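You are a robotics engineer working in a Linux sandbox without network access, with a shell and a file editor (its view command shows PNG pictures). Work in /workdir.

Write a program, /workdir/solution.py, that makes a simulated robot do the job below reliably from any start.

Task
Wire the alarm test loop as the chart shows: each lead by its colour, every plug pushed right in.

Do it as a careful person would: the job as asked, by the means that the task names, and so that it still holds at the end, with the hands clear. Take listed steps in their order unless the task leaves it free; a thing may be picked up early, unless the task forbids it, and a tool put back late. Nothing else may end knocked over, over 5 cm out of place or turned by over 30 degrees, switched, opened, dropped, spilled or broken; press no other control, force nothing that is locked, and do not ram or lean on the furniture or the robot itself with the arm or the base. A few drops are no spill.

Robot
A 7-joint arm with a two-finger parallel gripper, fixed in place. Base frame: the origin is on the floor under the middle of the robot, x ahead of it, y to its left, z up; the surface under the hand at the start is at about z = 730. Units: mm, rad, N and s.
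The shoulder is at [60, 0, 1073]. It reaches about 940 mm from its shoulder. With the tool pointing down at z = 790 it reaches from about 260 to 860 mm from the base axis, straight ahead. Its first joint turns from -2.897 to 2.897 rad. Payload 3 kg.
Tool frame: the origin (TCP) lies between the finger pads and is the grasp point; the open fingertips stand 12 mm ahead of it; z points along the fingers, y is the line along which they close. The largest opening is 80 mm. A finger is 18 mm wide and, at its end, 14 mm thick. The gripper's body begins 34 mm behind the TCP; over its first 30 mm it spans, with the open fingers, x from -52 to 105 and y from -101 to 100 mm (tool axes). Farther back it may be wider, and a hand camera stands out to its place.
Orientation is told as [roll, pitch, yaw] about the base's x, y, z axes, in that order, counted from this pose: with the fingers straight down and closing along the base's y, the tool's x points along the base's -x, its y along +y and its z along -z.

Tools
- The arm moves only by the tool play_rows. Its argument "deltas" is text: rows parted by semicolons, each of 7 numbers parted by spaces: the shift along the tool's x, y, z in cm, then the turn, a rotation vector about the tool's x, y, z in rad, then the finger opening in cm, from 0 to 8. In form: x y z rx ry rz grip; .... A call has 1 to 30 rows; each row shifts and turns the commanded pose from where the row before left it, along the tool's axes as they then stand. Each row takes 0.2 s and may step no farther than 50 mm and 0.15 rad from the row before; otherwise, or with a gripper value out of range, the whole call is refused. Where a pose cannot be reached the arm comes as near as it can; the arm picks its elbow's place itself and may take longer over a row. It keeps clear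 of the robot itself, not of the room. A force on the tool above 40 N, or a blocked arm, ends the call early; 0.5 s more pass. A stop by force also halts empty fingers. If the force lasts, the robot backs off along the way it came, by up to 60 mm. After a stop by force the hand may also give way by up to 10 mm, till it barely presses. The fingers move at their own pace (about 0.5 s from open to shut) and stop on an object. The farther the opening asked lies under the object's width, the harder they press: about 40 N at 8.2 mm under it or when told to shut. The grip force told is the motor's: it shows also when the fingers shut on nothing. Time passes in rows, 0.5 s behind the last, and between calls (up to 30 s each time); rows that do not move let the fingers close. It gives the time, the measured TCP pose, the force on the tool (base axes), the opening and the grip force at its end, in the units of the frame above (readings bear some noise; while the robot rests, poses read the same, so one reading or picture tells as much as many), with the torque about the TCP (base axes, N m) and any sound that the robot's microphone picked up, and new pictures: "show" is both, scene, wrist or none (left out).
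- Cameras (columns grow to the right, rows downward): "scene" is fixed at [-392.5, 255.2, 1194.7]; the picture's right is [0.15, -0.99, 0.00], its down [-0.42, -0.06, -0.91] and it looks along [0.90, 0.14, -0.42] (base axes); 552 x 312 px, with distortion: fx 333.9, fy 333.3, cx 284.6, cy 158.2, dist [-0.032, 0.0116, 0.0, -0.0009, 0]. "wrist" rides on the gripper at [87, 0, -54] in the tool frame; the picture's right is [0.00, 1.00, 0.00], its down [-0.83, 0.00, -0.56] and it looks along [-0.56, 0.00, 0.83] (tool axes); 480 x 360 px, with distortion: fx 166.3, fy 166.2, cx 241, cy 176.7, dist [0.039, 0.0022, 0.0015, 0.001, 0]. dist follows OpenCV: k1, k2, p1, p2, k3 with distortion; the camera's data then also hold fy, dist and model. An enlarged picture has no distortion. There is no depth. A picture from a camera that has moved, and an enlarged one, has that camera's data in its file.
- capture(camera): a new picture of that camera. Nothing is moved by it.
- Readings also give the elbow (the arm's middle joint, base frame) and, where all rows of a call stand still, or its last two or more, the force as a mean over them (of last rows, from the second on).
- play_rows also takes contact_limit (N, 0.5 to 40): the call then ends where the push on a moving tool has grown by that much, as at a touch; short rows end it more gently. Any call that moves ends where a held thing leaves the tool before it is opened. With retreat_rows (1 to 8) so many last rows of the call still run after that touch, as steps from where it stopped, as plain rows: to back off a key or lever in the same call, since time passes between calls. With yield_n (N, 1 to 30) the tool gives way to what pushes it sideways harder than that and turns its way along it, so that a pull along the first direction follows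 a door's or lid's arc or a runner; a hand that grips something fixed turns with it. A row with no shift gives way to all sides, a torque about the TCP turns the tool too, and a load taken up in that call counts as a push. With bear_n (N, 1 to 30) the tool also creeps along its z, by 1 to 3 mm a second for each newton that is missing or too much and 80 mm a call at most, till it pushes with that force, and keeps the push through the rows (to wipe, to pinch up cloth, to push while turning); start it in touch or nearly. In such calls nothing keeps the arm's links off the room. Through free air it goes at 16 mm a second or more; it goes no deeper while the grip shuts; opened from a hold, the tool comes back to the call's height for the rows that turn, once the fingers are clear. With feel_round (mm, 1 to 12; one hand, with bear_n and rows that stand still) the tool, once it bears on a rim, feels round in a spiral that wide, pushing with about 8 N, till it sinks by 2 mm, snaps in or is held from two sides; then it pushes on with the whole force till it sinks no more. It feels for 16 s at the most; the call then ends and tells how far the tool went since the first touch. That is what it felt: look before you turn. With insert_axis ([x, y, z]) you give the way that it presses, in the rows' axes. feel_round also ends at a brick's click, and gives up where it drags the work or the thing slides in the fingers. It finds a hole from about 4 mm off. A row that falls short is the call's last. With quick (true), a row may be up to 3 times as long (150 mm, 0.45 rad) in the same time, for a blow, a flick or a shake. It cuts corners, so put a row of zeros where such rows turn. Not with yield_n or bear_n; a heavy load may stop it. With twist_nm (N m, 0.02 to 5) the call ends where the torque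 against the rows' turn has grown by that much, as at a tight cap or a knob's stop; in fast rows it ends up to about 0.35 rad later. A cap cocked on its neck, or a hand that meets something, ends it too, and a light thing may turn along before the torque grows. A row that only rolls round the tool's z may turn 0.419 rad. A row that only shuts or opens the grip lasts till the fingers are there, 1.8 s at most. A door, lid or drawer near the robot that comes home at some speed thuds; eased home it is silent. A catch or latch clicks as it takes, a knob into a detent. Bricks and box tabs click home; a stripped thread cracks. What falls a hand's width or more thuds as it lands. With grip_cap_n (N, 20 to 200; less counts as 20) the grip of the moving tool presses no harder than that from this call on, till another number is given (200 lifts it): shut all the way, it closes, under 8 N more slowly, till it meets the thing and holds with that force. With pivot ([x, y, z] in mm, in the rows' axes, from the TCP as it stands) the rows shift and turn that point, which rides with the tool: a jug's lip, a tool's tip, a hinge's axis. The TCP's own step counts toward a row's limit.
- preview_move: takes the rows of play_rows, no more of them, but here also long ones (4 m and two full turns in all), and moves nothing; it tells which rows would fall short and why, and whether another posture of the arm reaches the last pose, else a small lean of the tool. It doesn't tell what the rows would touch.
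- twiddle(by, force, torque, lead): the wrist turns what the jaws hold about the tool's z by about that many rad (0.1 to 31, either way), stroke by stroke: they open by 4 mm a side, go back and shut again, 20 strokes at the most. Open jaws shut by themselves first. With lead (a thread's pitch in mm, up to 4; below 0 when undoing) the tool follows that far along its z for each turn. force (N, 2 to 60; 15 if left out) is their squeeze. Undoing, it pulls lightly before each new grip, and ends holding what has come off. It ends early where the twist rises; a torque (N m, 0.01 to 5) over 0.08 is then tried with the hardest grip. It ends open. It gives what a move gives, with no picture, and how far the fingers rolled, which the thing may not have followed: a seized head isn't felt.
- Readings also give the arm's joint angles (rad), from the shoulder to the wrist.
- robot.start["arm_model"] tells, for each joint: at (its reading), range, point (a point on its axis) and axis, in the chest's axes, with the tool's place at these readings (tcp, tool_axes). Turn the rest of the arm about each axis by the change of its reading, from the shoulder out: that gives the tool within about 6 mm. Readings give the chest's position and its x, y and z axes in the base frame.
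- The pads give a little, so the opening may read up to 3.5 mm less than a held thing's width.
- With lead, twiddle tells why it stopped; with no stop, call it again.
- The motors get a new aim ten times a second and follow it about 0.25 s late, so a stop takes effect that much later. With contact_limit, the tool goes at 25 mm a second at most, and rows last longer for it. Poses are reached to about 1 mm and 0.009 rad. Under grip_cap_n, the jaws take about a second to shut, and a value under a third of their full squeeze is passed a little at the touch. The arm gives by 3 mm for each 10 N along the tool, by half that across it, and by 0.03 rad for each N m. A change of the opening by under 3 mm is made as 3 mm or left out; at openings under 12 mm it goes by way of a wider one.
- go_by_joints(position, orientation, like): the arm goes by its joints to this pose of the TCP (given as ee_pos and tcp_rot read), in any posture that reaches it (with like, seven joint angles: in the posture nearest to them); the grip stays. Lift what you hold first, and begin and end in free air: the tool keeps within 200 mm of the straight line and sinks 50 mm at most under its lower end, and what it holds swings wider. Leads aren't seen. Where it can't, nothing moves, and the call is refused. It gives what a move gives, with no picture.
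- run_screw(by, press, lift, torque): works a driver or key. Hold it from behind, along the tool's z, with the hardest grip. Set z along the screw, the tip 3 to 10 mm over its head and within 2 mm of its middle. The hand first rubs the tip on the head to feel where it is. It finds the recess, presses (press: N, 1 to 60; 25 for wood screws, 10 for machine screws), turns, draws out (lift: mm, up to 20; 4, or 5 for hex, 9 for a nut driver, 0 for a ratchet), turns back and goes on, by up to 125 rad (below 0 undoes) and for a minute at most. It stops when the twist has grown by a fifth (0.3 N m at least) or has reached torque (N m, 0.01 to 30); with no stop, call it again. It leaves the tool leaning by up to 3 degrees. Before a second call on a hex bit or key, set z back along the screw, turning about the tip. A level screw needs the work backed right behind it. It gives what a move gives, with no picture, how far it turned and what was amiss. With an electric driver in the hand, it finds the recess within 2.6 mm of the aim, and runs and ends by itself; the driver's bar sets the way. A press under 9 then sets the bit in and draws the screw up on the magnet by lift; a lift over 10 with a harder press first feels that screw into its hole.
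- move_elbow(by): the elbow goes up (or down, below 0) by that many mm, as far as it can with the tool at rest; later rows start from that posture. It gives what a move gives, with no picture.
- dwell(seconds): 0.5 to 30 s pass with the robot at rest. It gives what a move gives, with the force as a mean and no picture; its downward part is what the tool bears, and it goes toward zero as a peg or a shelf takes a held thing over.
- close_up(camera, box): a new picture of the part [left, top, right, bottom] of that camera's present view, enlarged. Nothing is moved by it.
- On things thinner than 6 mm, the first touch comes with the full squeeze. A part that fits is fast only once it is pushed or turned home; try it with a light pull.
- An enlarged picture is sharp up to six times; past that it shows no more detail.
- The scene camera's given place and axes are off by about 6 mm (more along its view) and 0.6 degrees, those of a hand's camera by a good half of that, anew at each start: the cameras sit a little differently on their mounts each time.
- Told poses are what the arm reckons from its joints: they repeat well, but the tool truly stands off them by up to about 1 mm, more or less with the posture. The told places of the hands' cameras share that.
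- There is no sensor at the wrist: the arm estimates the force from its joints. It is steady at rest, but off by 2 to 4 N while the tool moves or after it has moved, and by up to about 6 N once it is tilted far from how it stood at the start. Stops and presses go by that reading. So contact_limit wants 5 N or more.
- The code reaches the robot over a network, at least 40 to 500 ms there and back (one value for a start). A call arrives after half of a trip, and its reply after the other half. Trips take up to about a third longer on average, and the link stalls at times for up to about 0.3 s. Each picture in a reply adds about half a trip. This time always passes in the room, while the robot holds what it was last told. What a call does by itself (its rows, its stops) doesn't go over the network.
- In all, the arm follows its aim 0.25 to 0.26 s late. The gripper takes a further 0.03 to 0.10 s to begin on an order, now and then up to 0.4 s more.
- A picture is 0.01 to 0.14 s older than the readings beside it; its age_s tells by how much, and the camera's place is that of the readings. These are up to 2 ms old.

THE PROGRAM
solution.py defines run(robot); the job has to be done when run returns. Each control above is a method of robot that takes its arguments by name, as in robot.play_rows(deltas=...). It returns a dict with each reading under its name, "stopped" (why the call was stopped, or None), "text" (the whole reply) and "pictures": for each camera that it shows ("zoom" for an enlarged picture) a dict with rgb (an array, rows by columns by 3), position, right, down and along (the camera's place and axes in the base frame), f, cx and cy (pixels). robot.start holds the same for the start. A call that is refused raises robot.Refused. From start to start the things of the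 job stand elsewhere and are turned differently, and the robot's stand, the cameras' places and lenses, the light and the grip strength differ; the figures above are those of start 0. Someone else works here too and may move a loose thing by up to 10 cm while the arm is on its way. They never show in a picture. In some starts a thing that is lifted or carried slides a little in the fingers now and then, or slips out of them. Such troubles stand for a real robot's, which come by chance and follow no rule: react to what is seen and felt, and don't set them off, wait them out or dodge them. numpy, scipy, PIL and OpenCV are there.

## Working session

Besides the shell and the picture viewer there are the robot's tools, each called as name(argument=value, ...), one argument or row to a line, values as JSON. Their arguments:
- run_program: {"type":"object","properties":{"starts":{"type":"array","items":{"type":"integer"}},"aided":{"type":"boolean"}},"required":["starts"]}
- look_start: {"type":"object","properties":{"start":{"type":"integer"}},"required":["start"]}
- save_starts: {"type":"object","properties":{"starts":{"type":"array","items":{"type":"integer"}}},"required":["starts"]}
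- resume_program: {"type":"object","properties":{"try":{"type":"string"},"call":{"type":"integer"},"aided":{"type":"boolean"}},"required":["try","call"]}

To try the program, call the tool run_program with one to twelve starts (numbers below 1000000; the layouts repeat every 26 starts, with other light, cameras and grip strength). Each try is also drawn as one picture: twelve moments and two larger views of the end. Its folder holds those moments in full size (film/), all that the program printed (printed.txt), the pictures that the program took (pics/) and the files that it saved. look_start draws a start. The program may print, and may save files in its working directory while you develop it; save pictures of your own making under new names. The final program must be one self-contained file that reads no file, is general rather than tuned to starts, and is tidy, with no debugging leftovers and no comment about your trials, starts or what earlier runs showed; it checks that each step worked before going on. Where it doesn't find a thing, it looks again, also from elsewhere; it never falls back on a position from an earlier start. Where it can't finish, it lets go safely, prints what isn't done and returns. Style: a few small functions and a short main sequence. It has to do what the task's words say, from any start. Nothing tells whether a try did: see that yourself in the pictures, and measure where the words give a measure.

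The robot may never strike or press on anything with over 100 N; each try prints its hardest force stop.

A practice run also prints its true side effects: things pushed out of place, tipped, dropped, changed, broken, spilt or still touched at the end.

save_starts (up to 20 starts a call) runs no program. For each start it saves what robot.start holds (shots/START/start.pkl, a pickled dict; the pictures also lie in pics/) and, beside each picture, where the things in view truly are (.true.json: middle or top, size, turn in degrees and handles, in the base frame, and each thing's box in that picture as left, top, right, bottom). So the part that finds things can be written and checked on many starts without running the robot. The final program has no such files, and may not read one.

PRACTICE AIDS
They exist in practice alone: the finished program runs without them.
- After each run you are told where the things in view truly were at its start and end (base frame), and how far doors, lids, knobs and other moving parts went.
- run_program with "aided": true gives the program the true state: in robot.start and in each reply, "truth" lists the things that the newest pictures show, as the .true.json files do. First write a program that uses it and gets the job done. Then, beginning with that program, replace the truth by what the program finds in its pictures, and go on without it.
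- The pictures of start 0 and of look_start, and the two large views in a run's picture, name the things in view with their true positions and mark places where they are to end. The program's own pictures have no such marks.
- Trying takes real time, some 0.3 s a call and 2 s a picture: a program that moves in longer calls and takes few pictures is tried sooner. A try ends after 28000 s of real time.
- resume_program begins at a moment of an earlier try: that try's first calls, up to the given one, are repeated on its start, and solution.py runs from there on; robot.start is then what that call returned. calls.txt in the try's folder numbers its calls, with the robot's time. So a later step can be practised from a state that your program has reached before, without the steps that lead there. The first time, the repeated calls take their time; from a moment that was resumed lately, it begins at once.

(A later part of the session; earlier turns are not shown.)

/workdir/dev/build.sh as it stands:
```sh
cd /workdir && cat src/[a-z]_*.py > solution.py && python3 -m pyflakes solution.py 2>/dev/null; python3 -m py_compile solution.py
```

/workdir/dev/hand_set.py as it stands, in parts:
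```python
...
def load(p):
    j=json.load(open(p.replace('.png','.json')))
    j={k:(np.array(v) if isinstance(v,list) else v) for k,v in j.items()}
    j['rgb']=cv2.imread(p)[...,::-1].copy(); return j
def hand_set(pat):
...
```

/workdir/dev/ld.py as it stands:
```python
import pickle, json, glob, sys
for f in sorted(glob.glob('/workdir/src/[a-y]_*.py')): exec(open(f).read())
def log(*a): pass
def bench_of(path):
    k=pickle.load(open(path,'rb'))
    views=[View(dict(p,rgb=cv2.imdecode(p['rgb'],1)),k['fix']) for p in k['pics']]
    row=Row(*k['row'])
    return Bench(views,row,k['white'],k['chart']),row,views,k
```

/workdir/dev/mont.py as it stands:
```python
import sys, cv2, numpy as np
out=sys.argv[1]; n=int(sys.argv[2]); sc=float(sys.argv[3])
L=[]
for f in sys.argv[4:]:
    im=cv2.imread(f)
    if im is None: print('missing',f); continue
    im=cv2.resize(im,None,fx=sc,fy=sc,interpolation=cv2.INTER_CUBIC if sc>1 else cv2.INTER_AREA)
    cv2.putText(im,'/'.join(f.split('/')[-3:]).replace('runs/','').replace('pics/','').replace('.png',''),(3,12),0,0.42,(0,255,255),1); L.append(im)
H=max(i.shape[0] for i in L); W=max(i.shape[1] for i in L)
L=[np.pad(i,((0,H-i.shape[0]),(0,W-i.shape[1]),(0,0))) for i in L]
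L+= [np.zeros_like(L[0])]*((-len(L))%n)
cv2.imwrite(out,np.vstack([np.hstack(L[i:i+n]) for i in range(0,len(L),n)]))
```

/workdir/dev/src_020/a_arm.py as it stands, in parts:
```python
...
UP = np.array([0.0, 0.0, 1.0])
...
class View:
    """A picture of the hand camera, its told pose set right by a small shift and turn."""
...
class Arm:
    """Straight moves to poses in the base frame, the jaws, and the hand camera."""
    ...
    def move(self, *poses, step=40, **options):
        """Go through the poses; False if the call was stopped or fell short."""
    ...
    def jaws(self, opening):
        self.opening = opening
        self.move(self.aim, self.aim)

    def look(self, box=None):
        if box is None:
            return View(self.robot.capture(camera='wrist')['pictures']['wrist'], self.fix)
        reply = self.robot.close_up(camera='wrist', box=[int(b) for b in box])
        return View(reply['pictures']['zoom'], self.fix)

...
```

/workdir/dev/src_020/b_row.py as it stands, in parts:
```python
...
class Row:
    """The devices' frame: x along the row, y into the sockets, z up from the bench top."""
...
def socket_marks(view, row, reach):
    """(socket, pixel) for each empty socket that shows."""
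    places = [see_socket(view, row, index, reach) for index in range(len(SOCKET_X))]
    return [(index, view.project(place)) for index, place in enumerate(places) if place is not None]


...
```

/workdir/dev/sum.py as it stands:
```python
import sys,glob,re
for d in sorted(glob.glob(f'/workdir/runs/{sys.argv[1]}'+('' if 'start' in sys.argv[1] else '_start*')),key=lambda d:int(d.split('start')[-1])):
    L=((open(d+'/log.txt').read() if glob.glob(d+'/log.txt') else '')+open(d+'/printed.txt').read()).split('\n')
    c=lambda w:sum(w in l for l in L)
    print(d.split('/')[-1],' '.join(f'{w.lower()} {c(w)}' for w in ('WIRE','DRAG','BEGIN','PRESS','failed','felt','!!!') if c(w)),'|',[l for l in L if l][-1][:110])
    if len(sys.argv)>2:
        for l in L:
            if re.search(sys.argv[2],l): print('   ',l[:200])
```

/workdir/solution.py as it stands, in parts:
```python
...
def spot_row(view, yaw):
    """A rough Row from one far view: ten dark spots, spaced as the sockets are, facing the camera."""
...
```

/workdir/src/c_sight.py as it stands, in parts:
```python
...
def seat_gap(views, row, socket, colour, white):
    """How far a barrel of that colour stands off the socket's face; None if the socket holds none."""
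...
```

run_program(
  starts=[0,9,13,14,16,20,24,25,4,12,19,23],
)

```text
start 0: the program ran to its end; ended at 849 s after 470 calls; force stops 0; side effects: none; picture: runs/026_start0/film.png
truly, at the start (base frame, mm): red lead middle [317.0, 433.0, 733.0]; red plug middle [84.0, 392.0, 737.0], turned 100.0 degrees; red plug middle [550.0, 471.0, 737.0], turned 100.0 degrees; yellow lead middle [479.0, 299.0, 733.0]; yellow plug middle [243.0, 290.0, 737.0], turned 92.0 degrees; yellow plug middle [714.0, 310.0, 737.0], turned 92.0 degrees; green lead middle [422.0, 488.0, 733.0]; green plug middle [186.0, 478.0, 737.0], turned 93.0 degrees; green plug middle [658.0, 499.0, 737.0], turned 93.0 degrees; blue lead middle [319.0, 343.0, 733.0]; blue plug middle [83.0, 343.0, 737.0], turned 90.0 degrees; blue plug middle [555.0, 344.0, 737.0], turned 90.0 degrees; orange lead middle [413.0, 411.0, 733.0]; orange plug middle [178.0, 381.0, 737.0], turned 98.0 degrees; orange plug middle [646.0, 443.0, 737.0], turned 98.0 degrees; yellow dust cap middle [-15.0, 370.0, 744.0], turned 0.0 degrees
truly, at the end (base frame, mm): red lead middle [278.0, 424.0, 743.0]; red plug middle [115.0, 516.0, 761.0], turned 0.0 degrees; red plug middle [439.0, 516.0, 761.0], turned 180.0 degrees; yellow lead middle [237.0, 395.0, 743.0]; yellow plug middle [248.0, 513.0, 761.0], turned 1.0 degrees; yellow plug middle [173.0, 516.0, 761.0], turned 180.0 degrees; green lead middle [409.0, 396.0, 744.0]; green plug middle [514.0, 516.0, 761.0], turned 0.0 degrees; green plug middle [306.0, 516.0, 761.0], turned 180.0 degrees; blue lead middle [585.0, 396.0, 741.0]; blue plug middle [647.0, 516.0, 761.0], turned 0.0 degrees; blue plug middle [572.0, 516.0,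 761.0], turned 180.0 degrees; orange lead middle [545.0, 424.0, 748.0]; orange plug middle [381.0, 516.0, 761.0], turned -180.0 degrees; orange plug middle [705.0, 516.0, 761.0], turned 0.0 degrees; blue zone module middle [1015.0, 480.0, 750.0], turned 0.0 degrees

start 9: the program ran to its end; ended at 786 s after 428 calls; force stops 0; side effects: none; picture: runs/026_start9/film.png
truly, at the start (base frame, mm): red lead middle [387.0, 448.0, 733.0]; red plug middle [151.0, 432.0, 737.0], turned 94.0 degrees; red plug middle [622.0, 461.0, 737.0], turned 94.0 degrees; yellow lead middle [428.0, 274.0, 733.0]; yellow plug middle [192.0, 275.0, 737.0], turned 90.0 degrees; yellow plug middle [664.0, 274.0, 737.0], turned 90.0 degrees; green lead middle [548.0, 374.0, 733.0]; green plug middle [312.0, 382.0, 737.0], turned 88.0 degrees; green plug middle [784.0, 367.0, 737.0], turned 88.0 degrees; blue lead middle [446.0, 395.0, 733.0]; blue plug middle [210.0, 386.0, 737.0], turned 92.0 degrees; blue plug middle [682.0, 406.0, 737.0], turned 92.0 degrees; orange lead middle [506.0, 481.0, 733.0]; orange plug middle [270.0, 474.0, 737.0], turned 92.0 degrees; orange plug middle [742.0, 490.0, 737.0], turned 92.0 degrees; yellow dust cap middle [35.0, 370.0, 744.0], turned 0.0 degrees
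truly, at the end (base frame, mm): red lead middle [326.0, 425.0, 742.0]; red plug middle [165.0, 516.0, 761.0], turned 0.0 degrees; red plug middle [489.0, 516.0, 761.0], turned -180.0 degrees; yellow lead middle [278.0, 390.0, 744.0]; yellow plug middle [298.0, 516.0, 761.0], turned 0.0 degrees; yellow plug middle [223.0, 516.0, 761.0], turned 180.0 degrees; green lead middle [464.0, 396.0, 743.0]; green plug middle [356.0, 516.0, 761.0], turned 0.0 degrees; green plug middle [564.0, 516.0, 761.0], turned 180.0 degrees; blue lead middle [622.0, 458.0, 739.0]; blue plug middle [697.0, 516.0, 761.0], turned 0.0 degrees; blue plug middle [622.0, 516.0, 761.0], turned -179.0 degrees; orange lead middle [595.0, 424.0, 744.0]; orange plug middle [431.0, 516.0, 761.0], turned -180.0 degrees; orange plug middle [755.0, 516.0, 761.0], turned 0.0 degrees; blue zone module middle [1065.0, 480.0, 750.0], turned 0.0 degrees

start 13: the program ran to its end; ended at 775 s after 409 calls; force stops 2, the hardest at 56 N; side effects: none; picture: runs/026_start13/film.png
truly, at the start (base frame, mm): red lead middle [380.0, 436.0, 733.0]; red plug middle [145.0, 455.0, 737.0], turned 85.0 degrees; red plug middle [615.0, 416.0, 737.0], turned 85.0 degrees; yellow lead middle [553.0, 298.0, 733.0]; yellow plug middle [318.0, 281.0, 737.0], turned 99.0 degrees; yellow plug middle [789.0, 302.0, 737.0], turned 91.0 degrees; green lead middle [503.0, 490.0, 733.0]; green plug middle [267.0, 491.0, 737.0], turned 90.0 degrees; green plug middle [739.0, 491.0, 737.0], turned 90.0 degrees; blue lead middle [468.0, 311.0, 733.0]; blue plug middle [233.0, 296.0, 737.0], turned 97.0 degrees; blue plug middle [704.0, 327.0, 737.0], turned 94.0 degrees; orange lead middle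 [510.0, 410.0, 733.0]; orange plug middle [276.0, 436.0, 737.0], turned 84.0 degrees; orange plug middle [745.0, 386.0, 737.0], turned 84.0 degrees; alarm cover middle [-15.0, 540.0, 752.0], turned 0.0 degrees
truly, at the end (base frame, mm): red lead middle [345.0, 432.0, 751.0]; red plug middle [489.0, 515.0, 761.0], turned 0.0 degrees; red plug middle [165.0, 516.0, 761.0], turned -180.0 degrees; yellow lead middle [280.0, 392.0, 741.0]; yellow plug middle [298.0, 516.0, 761.0], turned 0.0 degrees; yellow plug middle [223.0, 516.0, 761.0], turned 180.0 degrees; green lead middle [459.0, 395.0, 744.0]; green plug middle [564.0, 516.0, 761.0], turned 0.0 degrees; green plug middle [356.0, 516.0, 761.0], turned -180.0 degrees; blue lead middle [646.0, 391.0, 742.0]; blue plug middle [622.0, 516.0, 761.0], turned 0.0 degrees; blue plug middle [697.0, 516.0, 761.0], turned -180.0 degrees; orange lead middle [597.0, 425.0, 749.0]; orange plug middle [431.0, 516.0, 761.0], turned 0.0 degrees; orange plug middle [755.0, 516.0, 761.0], turned 180.0 degrees; blue zone module middle [1065.0, 480.0, 750.0], turned 0.0 degrees

start 14: the program ran to its end; ended at 681 s after 374 calls; force stops 0; side effects: none; picture: runs/026_start14/film.png
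truly, at the start (base frame, mm): red lead middle [356.0, 452.0, 733.0]; red plug middle [588.0, 486.0, 737.0], turned 91.0 degrees; yellow lead middle [483.0, 289.0, 733.0]; yellow plug middle [247.0, 280.0, 737.0], turned 93.0 degrees; yellow plug middle [718.0, 301.0, 737.0], turned 93.0 degrees; green lead middle [500.0, 373.0, 733.0]; green plug middle [264.0, 367.0, 737.0], turned 92.0 degrees; green plug middle [736.0, 381.0, 737.0], turned 92.0 degrees; blue lead middle [394.0, 308.0, 733.0]; blue plug middle [629.0, 321.0, 737.0], turned 93.0 degrees; orange lead middle [447.0, 460.0, 734.0]; orange plug middle [667.0, 473.0, 737.0], turned 117.0 degrees
truly, at the end (base frame, mm): red lead middle [326.0, 425.0, 741.0]; red plug middle [165.0, 516.0, 761.0], turned 0.0 degrees; red plug middle [489.0, 516.0, 761.0], turned 180.0 degrees; yellow lead middle [258.0, 389.0, 742.0]; yellow plug middle [298.0, 516.0, 761.0], turned 0.0 degrees; yellow plug middle [223.0, 516.0, 761.0], turned -180.0 degrees; green lead middle [462.0, 397.0, 742.0]; green plug middle [356.0, 516.0, 761.0], turned 0.0 degrees; green plug middle [564.0, 516.0, 761.0], turned 180.0 degrees; blue lead middle [672.0, 390.0, 742.0]; orange lead middle [596.0, 426.0, 744.0]; orange plug middle [431.0, 516.0, 761.0], turned 0.0 degrees; yellow dust cap middle [35.0, 370.0, 744.0], turned 0.0 degrees; alarm cover middle [-15.0, 540.0, 752.0], turned 0.0 degrees; grey chamber lid middle [-45.0, 390.0, 736.0], turned 0.0 degrees; teal test button middle [-65.0, 315.0, 736.0], turned 0.0 degrees

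start 16: the program ran to its end; ended at 787 s after 390 calls; force stops 1, the hardest at 47 N; side effects: none; picture: runs/026_start16/film.png
truly, at the start (base frame, mm): red lead middle [325.0, 418.0, 734.0]; red plug middle [91.0, 417.0, 737.0], turned 88.0 degrees; red plug middle [552.0, 467.0, 737.0], turned 113.0 degrees; yellow lead middle [452.0, 280.0, 733.0]; yellow plug middle [216.0, 287.0, 737.0], turned 88.0 degrees; yellow plug middle [688.0, 274.0, 737.0], turned 88.0 degrees; green lead middle [464.0, 431.0, 734.0]; green plug middle [241.0, 496.0, 737.0], turned 83.0 degrees; green plug middle [691.0, 398.0, 737.0], turned 93.0 degrees; blue lead middle [377.0, 360.0, 733.0]; blue plug middle [141.0, 372.0, 737.0], turned 87.0 degrees; blue plug middle [613.0, 350.0, 737.0], turned 87.0 degrees; orange lead middle [427.0, 437.0, 733.0]; orange plug middle [194.0, 456.0, 737.0], turned 90.0 degrees; orange plug middle [660.0, 449.0, 737.0], turned 95.0 degrees
truly, at the end (base frame, mm): red lead middle [271.0, 421.0, 746.0]; red plug middle [115.0, 515.0, 761.0], turned 0.0 degrees; red plug middle [439.0, 515.0, 761.0], turned -180.0 degrees; yellow lead middle [233.0, 390.0, 743.0]; yellow plug middle [248.0, 516.0, 761.0], turned 0.0 degrees; yellow plug middle [173.0, 516.0, 761.0], turned 180.0 degrees; green lead middle [406.0, 395.0, 744.0]; green plug middle [306.0, 516.0, 761.0], turned 0.0 degrees; green plug middle [514.0, 516.0, 761.0], turned -180.0 degrees; blue lead middle [621.0, 389.0, 743.0]; blue plug middle [572.0, 516.0, 761.0], turned 1.0 degrees; blue plug middle [647.0, 516.0, 761.0], turned -180.0 degrees; orange lead middle [544.0, 427.0, 746.0]; orange plug middle [381.0, 516.0, 761.0], turned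 -180.0 degrees; orange plug middle [705.0, 516.0, 761.0], turned 0.0 degrees; blue zone module middle [1015.0, 480.0, 750.0], turned 0.0 degrees

start 20: the program ran to its end; ended at 40 s after 39 calls; force stops 0; side effects: none; picture: runs/026_start20/film.png
truly, at the start (base frame, mm): red lead middle [359.0, 445.0, 733.0]; red plug middle [123.0, 430.0, 737.0], turned 93.0 degrees; red plug middle [594.0, 459.0, 737.0], turned 93.0 degrees; yellow lead middle [470.0, 295.0, 733.0]; yellow plug middle [234.0, 298.0, 737.0], turned 90.0 degrees; yellow plug middle [706.0, 294.0, 737.0], turned 90.0 degrees; green lead middle [542.0, 372.0, 734.0]; green plug middle [309.0, 355.0, 737.0], turned 100.0 degrees; green plug middle [776.0, 362.0, 737.0], turned 90.0 degrees; blue lead middle [434.0, 365.0, 733.0]; blue plug middle [209.0, 376.0, 737.0], turned 107.0 degrees; blue plug middle [661.0, 345.0, 737.0], turned 100.0 degrees; orange lead middle [444.0, 491.0, 733.0]; orange plug middle [208.0, 503.0, 737.0], turned 87.0 degrees; orange plug middle [679.0, 481.0, 737.0], turned 87.0 degrees; yellow dust cap middle [35.0, 370.0, 744.0], turned 0.0 degrees
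truly, at the end (base frame, mm): red lead middle [359.0, 445.0, 733.0]; red plug middle [123.0, 430.0, 737.0], turned 93.0 degrees; red plug middle [594.0, 459.0, 737.0], turned 93.0 degrees; yellow lead middle [470.0, 295.0, 733.0]; yellow plug middle [234.0, 298.0, 737.0], turned 90.0 degrees; yellow plug middle [706.0, 294.0, 737.0], turned 90.0 degrees; green lead middle [542.0, 372.0, 734.0]; green plug middle [309.0, 355.0, 737.0], turned 100.0 degrees; green plug middle [776.0, 362.0, 737.0], turned 90.0 degrees; blue lead middle [434.0, 365.0, 733.0]; blue plug middle [209.0, 376.0, 737.0], turned 107.0 degrees; blue plug middle [661.0, 345.0, 737.0], turned 100.0 degrees; orange lead middle [444.0, 491.0, 733.0]; orange plug middle [208.0, 503.0, 737.0], turned 87.0 degrees; orange plug middle [679.0, 481.0, 737.0], turned 87.0 degrees
Not done: the sockets or the chart could not be made out, so nothing is wired.

start 24: the program ran to its end; ended at 737 s after 379 calls; force stops 0; side effects: none; picture: runs/026_start24/film.png
truly, at the start (base frame, mm): red lead middle [337.0, 461.0, 733.0]; red plug middle [102.0, 439.0, 737.0], turned 95.0 degrees; red plug middle [572.0, 481.0, 737.0], turned 95.0 degrees; yellow lead middle [508.0, 278.0, 733.0]; yellow plug middle [272.0, 275.0, 737.0], turned 91.0 degrees; yellow plug middle [744.0, 283.0, 737.0], turned 91.0 degrees; green lead middle [426.0, 373.0, 733.0]; green plug middle [190.0, 376.0, 737.0], turned 90.0 degrees; green plug middle [662.0, 373.0, 737.0], turned 90.0 degrees; blue lead middle [414.0, 322.0, 733.0]; blue plug middle [650.0, 313.0, 737.0], turned 88.0 degrees; orange lead middle [552.0, 452.0, 733.0]; orange plug middle [316.0, 449.0, 737.0], turned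 91.0 degrees; orange plug middle [788.0, 457.0, 737.0], turned 91.0 degrees
truly, at the end (base frame, mm): red lead middle [327.0, 425.0, 741.0]; red plug middle [165.0, 516.0, 761.0], turned 0.0 degrees; red plug middle [489.0, 516.0, 761.0], turned 180.0 degrees; yellow lead middle [266.0, 389.0, 742.0]; yellow plug middle [298.0, 516.0, 761.0], turned 0.0 degrees; yellow plug middle [223.0, 516.0, 761.0], turned 180.0 degrees; green lead middle [463.0, 396.0, 743.0]; green plug middle [564.0, 516.0, 761.0], turned 0.0 degrees; green plug middle [356.0, 516.0, 761.0], turned 180.0 degrees; blue lead middle [645.0, 389.0, 742.0]; blue plug middle [622.0, 516.0, 761.0], turned 0.0 degrees; blue plug middle [697.0, 516.0, 761.0], turned -180.0 degrees; orange lead middle [596.0, 425.0, 747.0]; orange plug middle [431.0, 516.0, 761.0], turned 0.0 degrees; orange plug middle [755.0, 516.0, 761.0], turned 180.0 degrees; blue zone module middle [1065.0, 480.0, 750.0], turned 0.0 degrees

start 25: the program ran to its end; ended at 696 s after 376 calls; force stops 0; side effects: none; picture: runs/026_start25/film.png
truly, at the start (base frame, mm): red lead middle [407.0, 415.0, 733.0]; red plug middle [171.0, 416.0, 737.0], turned 90.0 degrees; red plug middle [643.0, 412.0, 737.0], turned 90.0 degrees; yellow lead middle [518.0, 289.0, 733.0]; yellow plug middle [282.0, 292.0, 737.0], turned 89.0 degrees; yellow plug middle [754.0, 287.0, 737.0], turned 89.0 degrees; green lead middle [552.0, 352.0, 733.0]; green plug middle [316.0, 360.0, 737.0], turned 88.0 degrees; green plug middle [788.0, 345.0, 737.0], turned 88.0 degrees; blue lead middle [423.0, 311.0, 733.0]; blue plug middle [187.0, 313.0, 737.0], turned 90.0 degrees; blue plug middle [659.0, 311.0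, 737.0], turned 90.0 degrees; orange lead middle [399.0, 479.0, 733.0]; orange plug middle [164.0, 495.0, 737.0], turned 86.0 degrees; orange plug middle [635.0, 465.0, 737.0], turned 86.0 degrees
truly, at the end (base frame, mm): red lead middle [332.0, 424.0, 744.0]; red plug middle [489.0, 516.0, 761.0], turned 0.0 degrees; red plug middle [165.0, 516.0, 761.0], turned -180.0 degrees; yellow lead middle [298.0, 401.0, 744.0]; yellow plug middle [298.0, 516.0, 761.0], turned 0.0 degrees; yellow plug middle [223.0, 516.0, 761.0], turned 180.0 degrees; green lead middle [467.0, 396.0, 743.0]; green plug middle [356.0, 515.0, 761.0], turned 0.0 degrees; green plug middle [564.0, 516.0, 761.0], turned -180.0 degrees; blue lead middle [669.0, 389.0, 743.0]; blue plug middle [622.0, 516.0, 761.0], turned 0.0 degrees; blue plug middle [697.0, 516.0, 761.0], turned -180.0 degrees; orange lead middle [595.0, 428.0, 745.0]; orange plug middle [431.0, 516.0, 761.0], turned -180.0 degrees; orange plug middle [755.0, 516.0, 761.0], turned 0.0 degrees; yellow dust cap middle [35.0, 370.0, 744.0], turned 0.0 degrees

start 4: the program ran to its end; ended at 713 s after 394 calls; force stops 0; side effects: none; picture: runs/026_start4/film.png
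truly, at the start (base frame, mm): red lead middle [409.0, 401.0, 733.0]; red plug middle [173.0, 389.0, 737.0], turned 93.0 degrees; red plug middle [645.0, 411.0, 737.0], turned 93.0 degrees; yellow lead middle [551.0, 290.0, 733.0]; yellow plug middle [315.0, 299.0, 737.0], turned 87.0 degrees; yellow plug middle [787.0, 284.0, 737.0], turned 88.0 degrees; green lead middle [526.0, 362.0, 733.0]; green plug middle [290.0, 358.0, 737.0], turned 91.0 degrees; green plug middle [762.0, 368.0, 737.0], turned 91.0 degrees; blue lead middle [448.0, 301.0, 733.0]; blue plug middle [213.0, 278.0, 737.0], turned 96.0 degrees; blue plug middle [683.0, 326.0, 737.0], turned 96.0 degrees; orange lead middle [443.0, 474.0, 733.0]; orange plug middle [207.0, 469.0, 737.0], turned 91.0 degrees; orange plug middle [679.0, 481.0, 737.0], turned 91.0 degrees
truly, at the end (base frame, mm): red lead middle [327.0, 423.0, 746.0]; red plug middle [489.0, 516.0, 761.0], turned 0.0 degrees; red plug middle [165.0, 516.0, 761.0], turned -180.0 degrees; yellow lead middle [291.0, 396.0, 739.0]; yellow plug middle [298.0, 516.0, 761.0], turned 0.0 degrees; green lead middle [463.0, 396.0, 743.0]; green plug middle [356.0, 516.0, 761.0], turned 0.0 degrees; green plug middle [564.0, 516.0, 761.0], turned -180.0 degrees; blue lead middle [638.0, 394.0, 742.0]; blue plug middle [697.0, 516.0, 761.0], turned 0.0 degrees; blue plug middle [622.0, 516.0, 761.0], turned 180.0 degrees; orange lead middle [595.0, 422.0, 749.0]; orange plug middle [431.0, 516.0, 761.0], turned 0.0 degrees; orange plug middle [755.0, 516.0, 761.0], turned 180.0 degrees; blue zone module middle [1065.0, 480.0, 750.0], turned 0.0 degrees; brown fuse middle [1065.0, 400.0, 740.0], turned 0.0 degrees

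start 12: the program ran to its end; ended at 818 s after 406 calls; force stops 1, the hardest at 46 N; side effects: none; picture: runs/026_start12/film.png
truly, at the start (base frame, mm): red lead middle [354.0, 399.0, 734.0]; red plug middle [119.0, 379.0, 737.0], turned 94.0 degrees; red plug middle [590.0, 410.0, 737.0], turned 93.0 degrees; yellow lead middle [518.0, 348.0, 735.0]; yellow plug middle [318.0, 464.0, 737.0], turned 61.0 degrees; yellow plug middle [731.0, 335.0, 737.0], turned 116.0 degrees; green lead middle [546.0, 489.0, 733.0]; green plug middle [311.0, 485.0, 737.0], turned 88.0 degrees; green plug middle [782.0, 500.0, 737.0], turned 92.0 degrees; blue lead middle [360.0, 305.0, 733.0]; blue plug middle [125.0, 288.0, 737.0], turned 94.0 degrees; blue plug middle [593.0, 339.0, 737.0], turned 103.0 degrees; orange lead middle [459.0, 421.0, 733.0]; orange plug middle [228.0, 374.0, 737.0], turned 99.0 degrees; orange plug middle [690.0, 472.0, 737.0], turned 102.0 degrees
truly, at the end (base frame, mm): red lead middle [331.0, 424.0, 744.0]; red plug middle [165.0, 516.0, 761.0], turned 0.0 degrees; red plug middle [489.0, 515.0, 761.0], turned -180.0 degrees; yellow lead middle [258.0, 388.0, 743.0]; yellow plug middle [298.0, 516.0, 761.0], turned 0.0 degrees; yellow plug middle [223.0, 516.0, 761.0], turned -180.0 degrees; green lead middle [461.0, 397.0, 746.0]; green plug middle [564.0, 516.0, 761.0], turned -180.0 degrees; green plug middle [356.0, 516.0, 761.0], turned 0.0 degrees; blue lead middle [663.0, 390.0, 741.0]; blue plug middle [697.0, 516.0, 761.0], turned 0.0 degrees; blue plug middle [622.0, 516.0, 761.0], turned 180.0 degrees; orange lead middle [596.0, 423.0, 749.0]; orange plug middle [755.0, 516.0, 761.0], turned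 0.0 degrees; orange plug middle [431.0, 516.0, 761.0], turned -180.0 degrees; blue zone module middle [1065.0, 480.0, 750.0], turned 0.0 degrees

start 19: the program ran to its end; ended at 849 s after 444 calls; force stops 0; side effects: none; picture: runs/026_start19/film.png
truly, at the start (base frame, mm): red lead middle [371.0, 477.0, 733.0]; red plug middle [139.0, 496.0, 737.0], turned 94.0 degrees; red plug middle [603.0, 466.0, 737.0], turned 96.0 degrees; yellow lead middle [467.0, 304.0, 733.0]; yellow plug middle [231.0, 294.0, 737.0], turned 93.0 degrees; yellow plug middle [703.0, 316.0, 737.0], turned 93.0 degrees; green lead middle [453.0, 381.0, 733.0]; green plug middle [217.0, 384.0, 737.0], turned 89.0 degrees; green plug middle [689.0, 379.0, 737.0], turned 89.0 degrees; blue lead middle [349.0, 331.0, 733.0]; blue plug middle [113.0, 339.0, 737.0], turned 88.0 degrees; blue plug middle [585.0, 325.0, 737.0], turned 88.0 degrees; orange lead middle [461.0, 464.0, 734.0]; orange plug middle [231.0, 473.0, 737.0], turned 70.0 degrees; orange plug middle [692.0, 505.0, 737.0], turned 95.0 degrees; yellow dust cap middle [-15.0, 370.0, 744.0], turned 0.0 degrees
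truly, at the end (base frame, mm): red lead middle [280.0, 422.0, 747.0]; red plug middle [439.0, 515.0, 761.0], turned 0.0 degrees; yellow lead middle [232.0, 391.0, 744.0]; yellow plug middle [248.0, 516.0, 761.0], turned 0.0 degrees; green lead middle [414.0, 396.0, 743.0]; green plug middle [514.0, 516.0, 761.0], turned 0.0 degrees; green plug middle [306.0, 516.0, 761.0], turned 180.0 degrees; blue lead middle [598.0, 388.0, 742.0]; blue plug middle [572.0, 516.0, 761.0], turned 0.0 degrees; blue plug middle [647.0, 516.0, 761.0], turned -180.0 degrees; orange lead middle [545.0, 422.0, 754.0]; orange plug middle [381.0, 516.0, 761.0], turned 180.0 degrees; orange plug middle [705.0, 516.0, 761.0], turned 0.0 degrees; blue zone module middle [1015.0, 480.0, 750.0], turned 0.0 degrees; brown fuse middle [1015.0, 400.0, 740.0], turned 0.0 degrees

start 23: the program ran to its end; ended at 675 s after 394 calls; force stops 0; side effects: none; picture: runs/026_start23/film.png
truly, at the start (base frame, mm): red lead middle [303.0, 509.0, 733.0]; red plug middle [68.0, 508.0, 737.0], turned 91.0 degrees; red plug middle [533.0, 469.0, 737.0], turned 69.0 degrees; yellow lead middle [465.0, 337.0, 733.0]; yellow plug middle [229.0, 333.0, 737.0], turned 91.0 degrees; yellow plug middle [700.0, 344.0, 737.0], turned 91.0 degrees; green lead middle [413.0, 423.0, 733.0]; green plug middle [177.0, 429.0, 737.0], turned 89.0 degrees; green plug middle [649.0, 418.0, 737.0], turned 89.0 degrees; blue lead middle [336.0, 367.0, 733.0]; blue plug middle [100.0, 366.0, 737.0], turned 90.0 degrees; blue plug middle [572.0, 368.0, 737.0], turned 90.0 degrees; orange lead middle [430.0, 531.0, 733.0]; orange plug middle [194.0, 540.0, 737.0], turned 88.0 degrees; orange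 plug middle [665.0, 523.0, 737.0], turned 88.0 degrees; alarm cover middle [-65.0, 590.0, 752.0], turned 0.0 degrees
truly, at the end (base frame, mm): red lead middle [275.0, 475.0, 741.0]; red plug middle [439.0, 566.0, 761.0], turned 0.0 degrees; red plug middle [115.0, 566.0, 761.0], turned -180.0 degrees; yellow lead middle [219.0, 439.0, 742.0]; yellow plug middle [248.0, 566.0, 761.0], turned 0.0 degrees; yellow plug middle [173.0, 566.0, 761.0], turned 180.0 degrees; green lead middle [405.0, 446.0, 746.0]; green plug middle [306.0, 566.0, 761.0], turned 180.0 degrees; green plug middle [514.0, 566.0, 761.0], turned 0.0 degrees; blue lead middle [622.0, 441.0, 740.0]; blue plug middle [647.0, 566.0, 761.0], turned 0.0 degrees; blue plug middle [572.0, 566.0, 761.0], turned 180.0 degrees; orange lead middle [546.0, 472.0, 750.0]; orange plug middle [381.0, 566.0, 761.0], turned 180.0 degrees; orange plug middle [705.0, 566.0, 761.0], turned -168.0 degrees; blue zone module middle [1015.0, 530.0, 750.0], turned 0.0 degrees
```

```bash
cd /workdir && python3 dev/sum.py 026 'failed|no snap|way (None|False)|BEGIN|PRESS|!!!.*F[ ;(]|pop' | cut -c1-150; cat runs/026_start20/log.txt | cut -c1-150; grep -A22 "WIRE yellow" runs/026_start0/log.txt | grep -E "#|in hand|entered|felt|push" | awk '/push/{printf "%s/%s%s ", $3,$7,($NF=="snap"?"*":""); next}{print}' | cut -c1-200; grep "seat 2" runs/026_start0/log.txt
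```

```text
026_start0 wire 12 drag 6 failed 1 felt 1 !!! 5 | 848 gaps [-0.4 -1.2 1.5 0.2 -0.8 -0.3 0.3 -0.5 -0.6 -0.5]
    539 failed stopped in row 4: the force on the tool changed by as much as was asked; the commanded pose now lies on the row's line, as far along as
026_start4 wire 10 drag 3 felt 1 !!! 2 | 712 gaps [-0.8 -1.4 -1.1 -0.7 -1.4 -0.8 -0.2 -1.3 -1.4 -0.9]
026_start9 wire 10 drag 3 begin 1 felt 1 !!! 3 | 785 gaps [-0.6 -1.4 -1.5 -0.3 -1.2 -0.6 -0.3 -1.5 -2.0 -1.4]
    543 #10 BEGIN_ANEW c0.0 z40 [90.0 15.0 0.0] 24 6 green [-266.1 -176.0] -159.55
    557 !!! {'heard': 'pop'} [565.4 445.5 768.5] [-1.4 0.4 0.8]
026_start12 wire 10 drag 2 press 1 !!! 3 | 818 gaps [-0.4 -1.5 -1.4 -0.6 -1.4 -0.8 -0.6 -1.9 -2.2 -1.6]
    364 !!! {'stopped': 'stopped in row 6: F at 46 N ; '} [382.9 413.7 876.1] [2.0 10.5 -14.7]
    438 no snap
    452 #7 PRESS_IN c0.0 z40 [90.0 15.0 0.0] 24 6 3.25
026_start13 wire 10 drag 4 felt 1 !!! 4 | 774 gaps [-0.8 -1.5 -1.5 -0.9 -1.2 -0.5 -0.9 -2.0 -2.1 -1.5]
    359 !!! {'stopped': 'stopped in row 6: F at 46 N ; '} [422.3 420.9 866.9] [1.2 -0.5 -0.2]
    384 !!! {'stopped': 'stopped in row 5: F at 56 N ; '} [437.7 428.4 829.0] [1.0 6.6 -6.9]
026_start14 wire 10 drag 1 felt 2 !!! 4 | 681 gaps [-0.9 -1.5 -1.2 -1.2 -1.9 -1.1 -1.4 -2.9 -3.0 -2.0]
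026_start16 wire 11 drag 2 felt 1 !!! 4 | 786 gaps [-0.8 -1.4 -1.4 -0.9 -1.7 -1.1 -0.4 -1.8 -2.0 -1.0]
    189 !!! {'stopped': 'stopped in row 6: F at 47 N ; '} [246.7 405.0 869.0] [-1.3 10.9 -16.3]
026_start19 wire 11 drag 3 press 1 failed 1 !!! 1 | 848 gaps [-0.9 -1.5 -1.6 -0.8 -1.5 -0.9 -1.2 -1.8 -2.1 -1.6]
    234 failed stopped in row 5: the force on the tool changed by as much as was asked; the commanded pose now lies on the row's line, as far along as
    538 no snap
    552 #10 PRESS_IN c0.0 z40 [90.0 15.0 0.0] 24 7 4.63
026_start20  | Not done: the sockets or the chart could not be made out, so nothing is wired.
026_start23 wire 10 drag 3 felt 1 !!! 2 | 674 gaps [-0.4 -1.1 -0.9 -0.1 -0.9 -0.5 -0.3 -1.5 -1.8 -1.1]
026_start24 wire 10 drag 2 felt 1 !!! 2 | 737 gaps [-0.9 -1.8 -1.7 -0.7 -1.2 -0.6 -0.7 -1.8 -2.0 -1.4]
026_start25 wire 10 drag 2 !!! 1 | 696 gaps [-0.4 -1.0 -0.9 -0.4 -1.1 -0.5 -0.0 -1.2 -1.1 -0.7]
175 #3 WIRE yellow [296.0 -211.0] 0.00 c1.4 z15 [0.0 10.0 0.0] 26 1 yellow [147.6 -128.0] -13.17
228 in hand [-2.2 -0.1 8.7] 8.76 was [-2.5 0.0 8.5] 10.00 0.98
234 entered 16.44 [0.3 -3.7 -1.4]
0.00/-2.9 2.50/-3.6 3.80/-9.5 4.70/-12.8 9.30/-10.3 13.00/-6.1 14.80/-11.9* 14.80/-20.7 253 #4 WIRE yellow [124.9 -102.6] 15.90 c3.2 z19 [15.9 15.0 0.0] 26 2
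275 in hand [-1.9 -0.2 14.1] 13.30 was [-1.5 0.0 12.8] 15.00 0.99
281 entered 16.31 [-3.0 -3.1 -0.3]
0.00/-2.3 2.90/-2.6 3.40/-11.0 5.50/-14.4 10.10/-8.7 12.50/-9.5 15.70/-8.2* 16.20/-14.9 16.20/-24.0 303 #5 WIRE green [-152.4 -105.0] -155.86 c5.5 z18 [-143.9 10.0 0.0] 32 6 green [-280.6 -128.0] -166
323 #6 WIRE blue [-316.0 -178.0] -180.00 c2.3 z16 [-180.0 20.0 0.0] 26 8 blue [-133.1 -176.0] -159.55
375 in hand [-1.5 -0.1 9.6] 20.22 was [-2.2 0.0 10.2] 20.00 0.99
560 seat 2 1.22 0.97 0.99
583 seat 2 1.72 0.61 0.99
606 seat 2 1.44 0.77 0.99
682 seat 2 1.43 0.75 0.99
726 seat 2 1.48 0.94 0.99
804 seat 2 1.45 0.72 0.99
848 seat 2 1.51 1.00 0.99
```

```bash
cd /workdir && for a in "12 340 366" "13 335 386" "16 165 192" "0 505 541" "19 215 236"; do set -- $a; echo "-- $1"; awk -v a=$2 -v b=$3 '$1>=a && $1<=b' runs/026_start$1/log.txt | grep -v -E "seat|again" | cut -c1-140; done; cat runs/026_start20/calls.txt | awk '{printf "%s ", substr($4,1,4)}'; python3 dev/mont.py dev/m.png 3 0.8 $(ls runs/026_start20/pics/*wrist.png | sed -n '3,8p')
```

```text
-- 12
345 #5 DRAG [-104.2 -91.1 14.6] [105.0 6.0] [28.3 -28.3 0.0]
359 dragged [28.3 -28.3 -0.0] [-1.9 -0.4 2.5] 0.00
364 !!! {'stopped': 'stopped in row 6: F at 46 N ; '} [382.9 413.7 876.1] [2.0 10.5 -14.7]
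-- 13
342 #6 DRAG [-82.9 -53.8 14.6] [90.0 6.0] [49.5 -49.5 0.0]
355 dragged [49.5 -49.5 0.0] [-0.5 2.9 5.7] 0.00
359 !!! {'stopped': 'stopped in row 6: F at 46 N ; '} [422.3 420.9 866.9] [1.2 -0.5 -0.2]
366 #7 DRAG [-53.5 -91.1 14.6] [60.0 6.0] [37.0 -15.3 0.0]
379 dragged [37.0 -15.3 0.0] [-1.6 0.7 4.0] 0.00
384 !!! {'stopped': 'stopped in row 5: F at 56 N ; '} [437.7 428.4 829.0] [1.0 6.6 -6.9]
-- 16
170 #2 DRAG [-159.4 -74.3 14.6] [90.0 6.0] [-0.0 -55.0 0.0]
184 dragged [0.0 -55.0 0.0] [-2.4 2.7 3.2] 0.00
189 !!! {'stopped': 'stopped in row 6: F at 47 N ; '} [246.7 405.0 869.0] [-1.3 10.9 -16.3]
-- 0
507 dragged [28.3 -28.3 0.0] [-3.9 0.9 2.7] 0.00
518 #11 WIRE green [-122.2 -113.5] -132.59 c3.3 z18 [-132.6 10.0 0.0] 26 6 green [-280.6 -128.0] -166.83
530 down [-0.0 2.0 1.3] [-0.9 4.3 1.4]
536 gap 13.70
539 !!! {'stopped': "stopped in row 4: the force on the tool changed by as much as was asked; the commanded pose now lies on the row's line,
539 failed stopped in row 4: the force on the tool changed by as much as was asked; the commanded pose now lies on the row's line, as far al
-- 19
215 #4 WIRE orange [-93.9 -117.1] -164.86 c5.0 z20 [-164.9 25.0 0.0] 26 9 orange [-83.2 -152.0] -163.23
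227 down [-0.1 -0.1 -0.1] [0.3 -0.9 3.8]
229 gap 12.30
234 !!! {'stopped': "stopped in row 5: the force on the tool changed by as much as was asked; the commanded pose now lies on the row's line,
234 failed stopped in row 5: the force on the tool changed by as much as was asked; the commanded pose now lies on the row's line, as far al
capt go_b capt go_b capt go_b play capt play capt play capt play capt play capt play capt go_b capt go_b play capt play capt play capt play capt play capt play capt go_b capt go_b capt go_b capt 
```

View /workdir/dev/m.png

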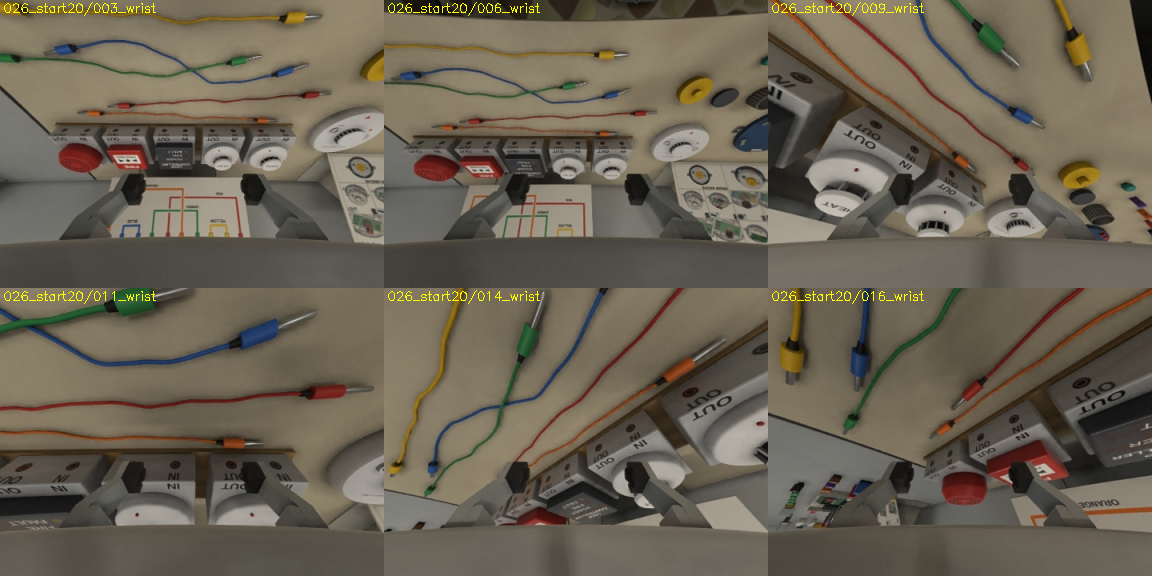

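```bash
cd /workdir && grep -E " (35[5-9]|36[0-5])\.[0-9]" runs/026_start12/calls.txt | tr '\n' ';'; cat src/a_arm.py > solution.py; cat >> solution.py <<'E'

def run(robot):
    arm = Arm(robot); arm.opening = 16
    arm.look([160, 110, 320, 230])
    for k in range(3):
        arm.move((arm.aim[0] + 25 * UP, arm.aim[1]), step=10); print(arm.pos, arm.gap, arm.force, arm.reply['stopped'])
    arm.look([160, 110, 320, 230])
    arm.jaws(60); arm.look([120, 80, 360, 260])
E
cat > dev/t_row.py <<'E'
exec(open('/workdir/dev/hand_set.py').read())
bad=0;n=0
for d in sorted(glob.glob('/workdir/runs/02[026]_start*')):
    pics=sorted(glob.glob(d+'/pics/*wrist.png'))
    true=pickle.load(open(d+'/s00.pkl','rb'))['row'] if glob.glob(d+'/s00.pkl') else np.array([460,520,730,0])
    for p in pics[2:3] if glob.glob(d+'/s00.pkl') else [pics[2],pics[3],pics[10]]:
        r=spot_row(View(load(p),np.zeros(6)),np.pi/2); n+=1
        e=None if r is None else (r.numbers-true)*[1,1,1,57]
        if e is None or abs(e).max()>5: print(p[14:],None if e is None else e.round(1))
print(n)
E
python3 dev/t_row.py
```

```text
177 356.3 s play_rows;178 359.0 s play_rows;179 360.0 s play_rows;180 361.5 s play_rows;181 364.5 s play_rows;020_start19/pics/003_wrist.png [-2.6 -5.4  0.   0. ]
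020_start3/pics/003_wrist.png [-0.4 -5.1 -0.  -0.2]
022_start0/pics/003_wrist.png [5.5 1.6 0.  0.3]
026_start0/pics/003_wrist.png [5.5 1.6 0.  0.3]
026_start14/pics/003_wrist.png [-6.1 -3.6  0.   0.1]
026_start20/pics/003_wrist.png None
026_start20/pics/006_wrist.png [3.4 7.3 0.  0. ]
026_start20/pics/023_wrist.png [-4.3  7.4  0.   0. ]
36
```

resume_program(
  try="026_start12",
  call=180,
)

```text
start 12: the program ran to its end; ended at 370 s after 8 calls; force stops 0; side effects: none; picture: runs/027_start12/film.png
truly, at the start (base frame, mm): red lead middle [354.0, 399.0, 734.0]; red plug middle [119.0, 379.0, 737.0], turned 94.0 degrees; red plug middle [590.0, 410.0, 737.0], turned 93.0 degrees; yellow lead middle [518.0, 348.0, 735.0]; yellow plug middle [318.0, 464.0, 737.0], turned 61.0 degrees; yellow plug middle [731.0, 335.0, 737.0], turned 116.0 degrees; green lead middle [546.0, 489.0, 733.0]; green plug middle [311.0, 485.0, 737.0], turned 88.0 degrees; green plug middle [782.0, 500.0, 737.0], turned 92.0 degrees; blue lead middle [360.0, 305.0, 733.0]; blue plug middle [125.0, 288.0, 737.0], turned 94.0 degrees; blue plug middle [593.0, 339.0, 737.0], turned 103.0 degrees; orange lead middle [459.0, 421.0, 733.0]; orange plug middle [228.0, 374.0, 737.0], turned 99.0 degrees; orange plug middle [690.0, 472.0, 737.0], turned 102.0 degrees
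truly, at the end (base frame, mm): red lead middle [330.0, 422.0, 746.0]; red plug middle [165.0, 516.0, 761.0], turned 1.0 degrees; red plug middle [489.0, 516.0, 761.0], turned 179.0 degrees; yellow lead middle [513.0, 371.0, 734.0]; yellow plug middle [283.0, 415.0, 737.0], turned 74.0 degrees; yellow plug middle [741.0, 313.0, 737.0], turned 78.0 degrees; green lead middle [556.0, 461.0, 735.0]; green plug middle [330.0, 408.0, 742.0], turned -32.0 degrees; green plug middle [786.0, 493.0, 737.0], turned -93.0 degrees; blue lead middle [666.0, 389.0, 745.0]; blue plug middle [697.0, 516.0, 761.0], turned 0.0 degrees; blue plug middle [622.0, 516.0, 761.0], turned -180.0 degrees; orange lead middle [460.0, 414.0, 733.0]; orange plug middle [227.0, 391.0, 737.0], turned 86.0 degrees; orange plug middle [688.0, 471.0, 737.0], turned 101.0 degrees; yellow dust cap middle [35.0, 370.0, 744.0], turned 0.0 degrees
[383.8 399.9 783.8] 16.1 [-0.9 -1.4 -0.4] None
[383.5 400.  808.7] 15.9 [-0.9  0.5 -1.7] None
[383.7 400.4 833.5] 16.1 [-2.7 -0.4 -1.7] None
```

```bash
cd /workdir && python3 - <<'E'
import cv2,glob,numpy as np
f=sorted(glob.glob('runs/027_start12/pics/*zoom.png'))[-3:]
a=np.hstack([cv2.resize(cv2.imread(p),(400,300)) for p in f])
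b=np.hstack([cv2.resize(cv2.imread(p)[0:200,250:550],(400,267)) for p in ('runs/026_start12/b05.png','runs/026_start13/b06.png','runs/026_start16/b02.png')])
cv2.imwrite('dev/m.png',np.vstack([a,b]))
E
```

```text
(no output)
```

View /workdir/dev/m.png

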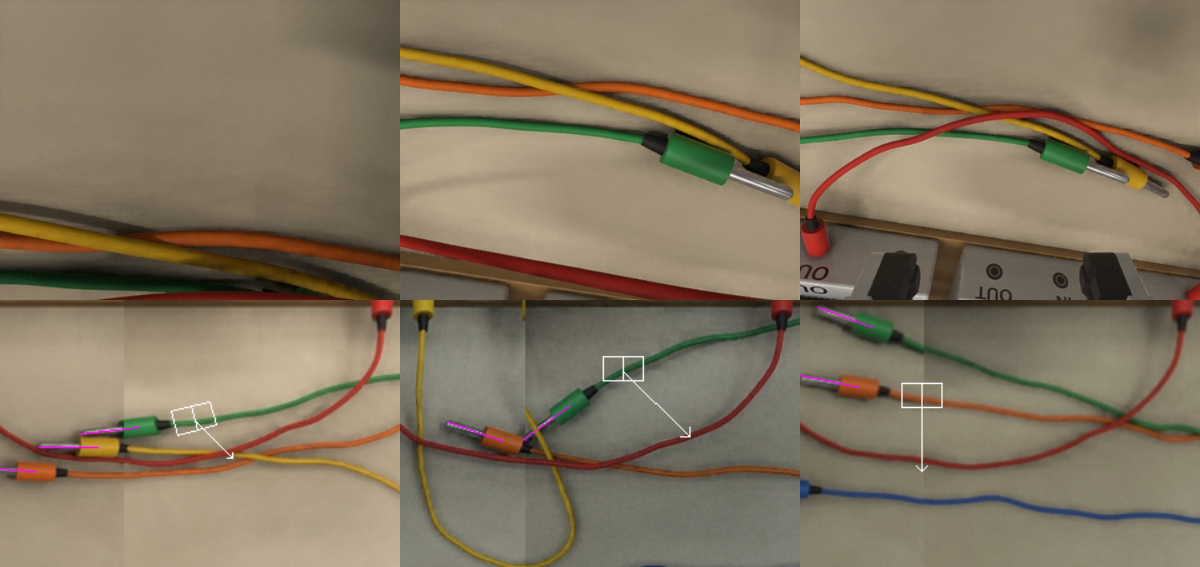

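```bash
cd /workdir && sh dev/build.sh; cat > dev/t_creep.py <<'E'
exec(open('/workdir/dev/ld.py').read())
from multiprocessing import Pool
def one(d):
    G=[]
    for f in sorted(glob.glob(d+'/s*.pkl')):
        k=pickle.load(open(f,'rb')); views=[View(dict(p,rgb=cv2.imdecode(p['rgb'],1)),k['fix']) for p in k['pics']]; row=Row(*k['row'])
        G.append([seat_gap(views,row,s,c,k['white']) for s,c in enumerate(k['chart'])])
    out=[]
    for s in range(10):
        g=np.array([x[s] for x in G if x[s] is not None and x[s]<3]); out.append('%+.1f(%.1f)'%(g[-1]-g[0],np.ptp(g)))
    return d[9:]+' '+' '.join(out)
print('\n'.join(Pool(2).map(one,[d for d in sorted(glob.glob('runs/026_start*')) if '20' not in d[-2:]])))
E
timeout 500 python3 dev/t_creep.py; cat > dev/t_row2.py <<'E'
exec(open('/workdir/dev/hand_set.py').read())
d='/workdir/runs/026_start20'; pics=sorted(glob.glob(d+'/pics/*wrist.png'))
r=spot_row(View(load(pics[3]),np.zeros(6)),np.pi/2)
for rr,reach in ((r,9),(r,16),(Row(460,520,730,0),9)):
    print(reach,[[i for i,_ in socket_marks(View(load(p),np.zeros(6)),rr,reach)] for p in pics[4:10]])
E
python3 dev/t_row2.py
```

```text
start0 -0.0(0.6) +0.2(0.5) +2.8(3.2) +0.0(0.0) +0.3(0.4) +0.3(0.6) -0.1(0.1) -0.0(0.8) -0.6(0.8) -0.5(0.6)
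start12 +0.4(0.6) -0.3(0.3) +0.0(0.0) +0.1(0.1) +0.5(0.5) +0.0(0.3) +0.2(0.6) +0.2(0.8) +0.1(0.6) +0.0(0.7)
start13 -0.3(0.3) -0.3(0.4) +0.2(0.5) +0.0(0.0) +0.3(0.5) +0.4(0.5) -0.3(0.3) -0.3(0.6) +0.0(0.3) -0.3(0.3)
start14 +0.2(0.6) +0.5(0.6) +0.5(0.6) -0.1(0.2) +0.3(0.3) -0.1(0.6) -0.9(1.0) +0.0(0.0) -0.7(0.7) -0.3(1.1)
start16 -0.0(0.3) -0.0(0.4) +0.2(0.7) +0.0(0.0) -0.0(0.6) -0.5(0.8) +0.4(0.6) +0.2(0.2) -0.5(0.5) -0.4(0.7)
start19 +0.0(0.7) +0.3(0.6) +0.1(0.5) +0.4(0.4) +0.0(0.0) -0.0(0.7) +0.0(0.8) -0.5(0.5) -0.0(0.5) -0.7(0.7)
start23 -0.0(0.7) -0.6(0.9) +0.0(0.6) +0.1(0.6) +0.0(0.0) +0.3(0.8) -0.0(1.4) -0.6(0.6) +0.5(0.8) -0.3(0.3)
start24 -0.4(0.4) -0.3(0.6) -0.6(0.6) +0.0(0.0) -0.1(0.1) +0.3(0.9) -0.2(0.2) -0.0(0.5) -0.6(0.6) -0.5(0.5)
start25 -0.0(0.6) +0.1(0.5) +0.3(0.6) +0.3(0.3) -0.1(0.4) -0.4(0.5) +0.2(0.3) +0.0(0.0) +0.1(0.1) +0.0(0.5)
start4 +0.0(0.3) +0.3(0.6) +0.3(0.6) +0.6(0.7) +0.0(0.0) +0.1(0.9) +0.8(0.9) +0.4(0.8) +0.3(0.8) +0.1(0.1)
start9 -0.0(0.5) -0.0(0.3) +0.0(0.6) +0.0(0.0) -0.0(0.4) +0.2(0.5) -0.3(0.6) -0.1(0.1) -0.5(0.5) -0.2(0.6)
9 [[], [], [], [], [4, 5, 6, 7, 8, 9], []]
16 [[3, 4], [0, 1, 2, 4, 5], [1, 2, 3, 4], [5, 6, 7, 8, 9], [4, 5, 6, 7, 8, 9], [4, 5, 6, 7, 8]]
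9 [[0, 1, 2, 3, 4], [0, 1, 2, 4, 5], [1, 2, 3, 4, 5], [5, 6, 7, 8, 9], [4, 5, 6, 7, 8, 9], [4, 5, 6, 7, 8]]
```

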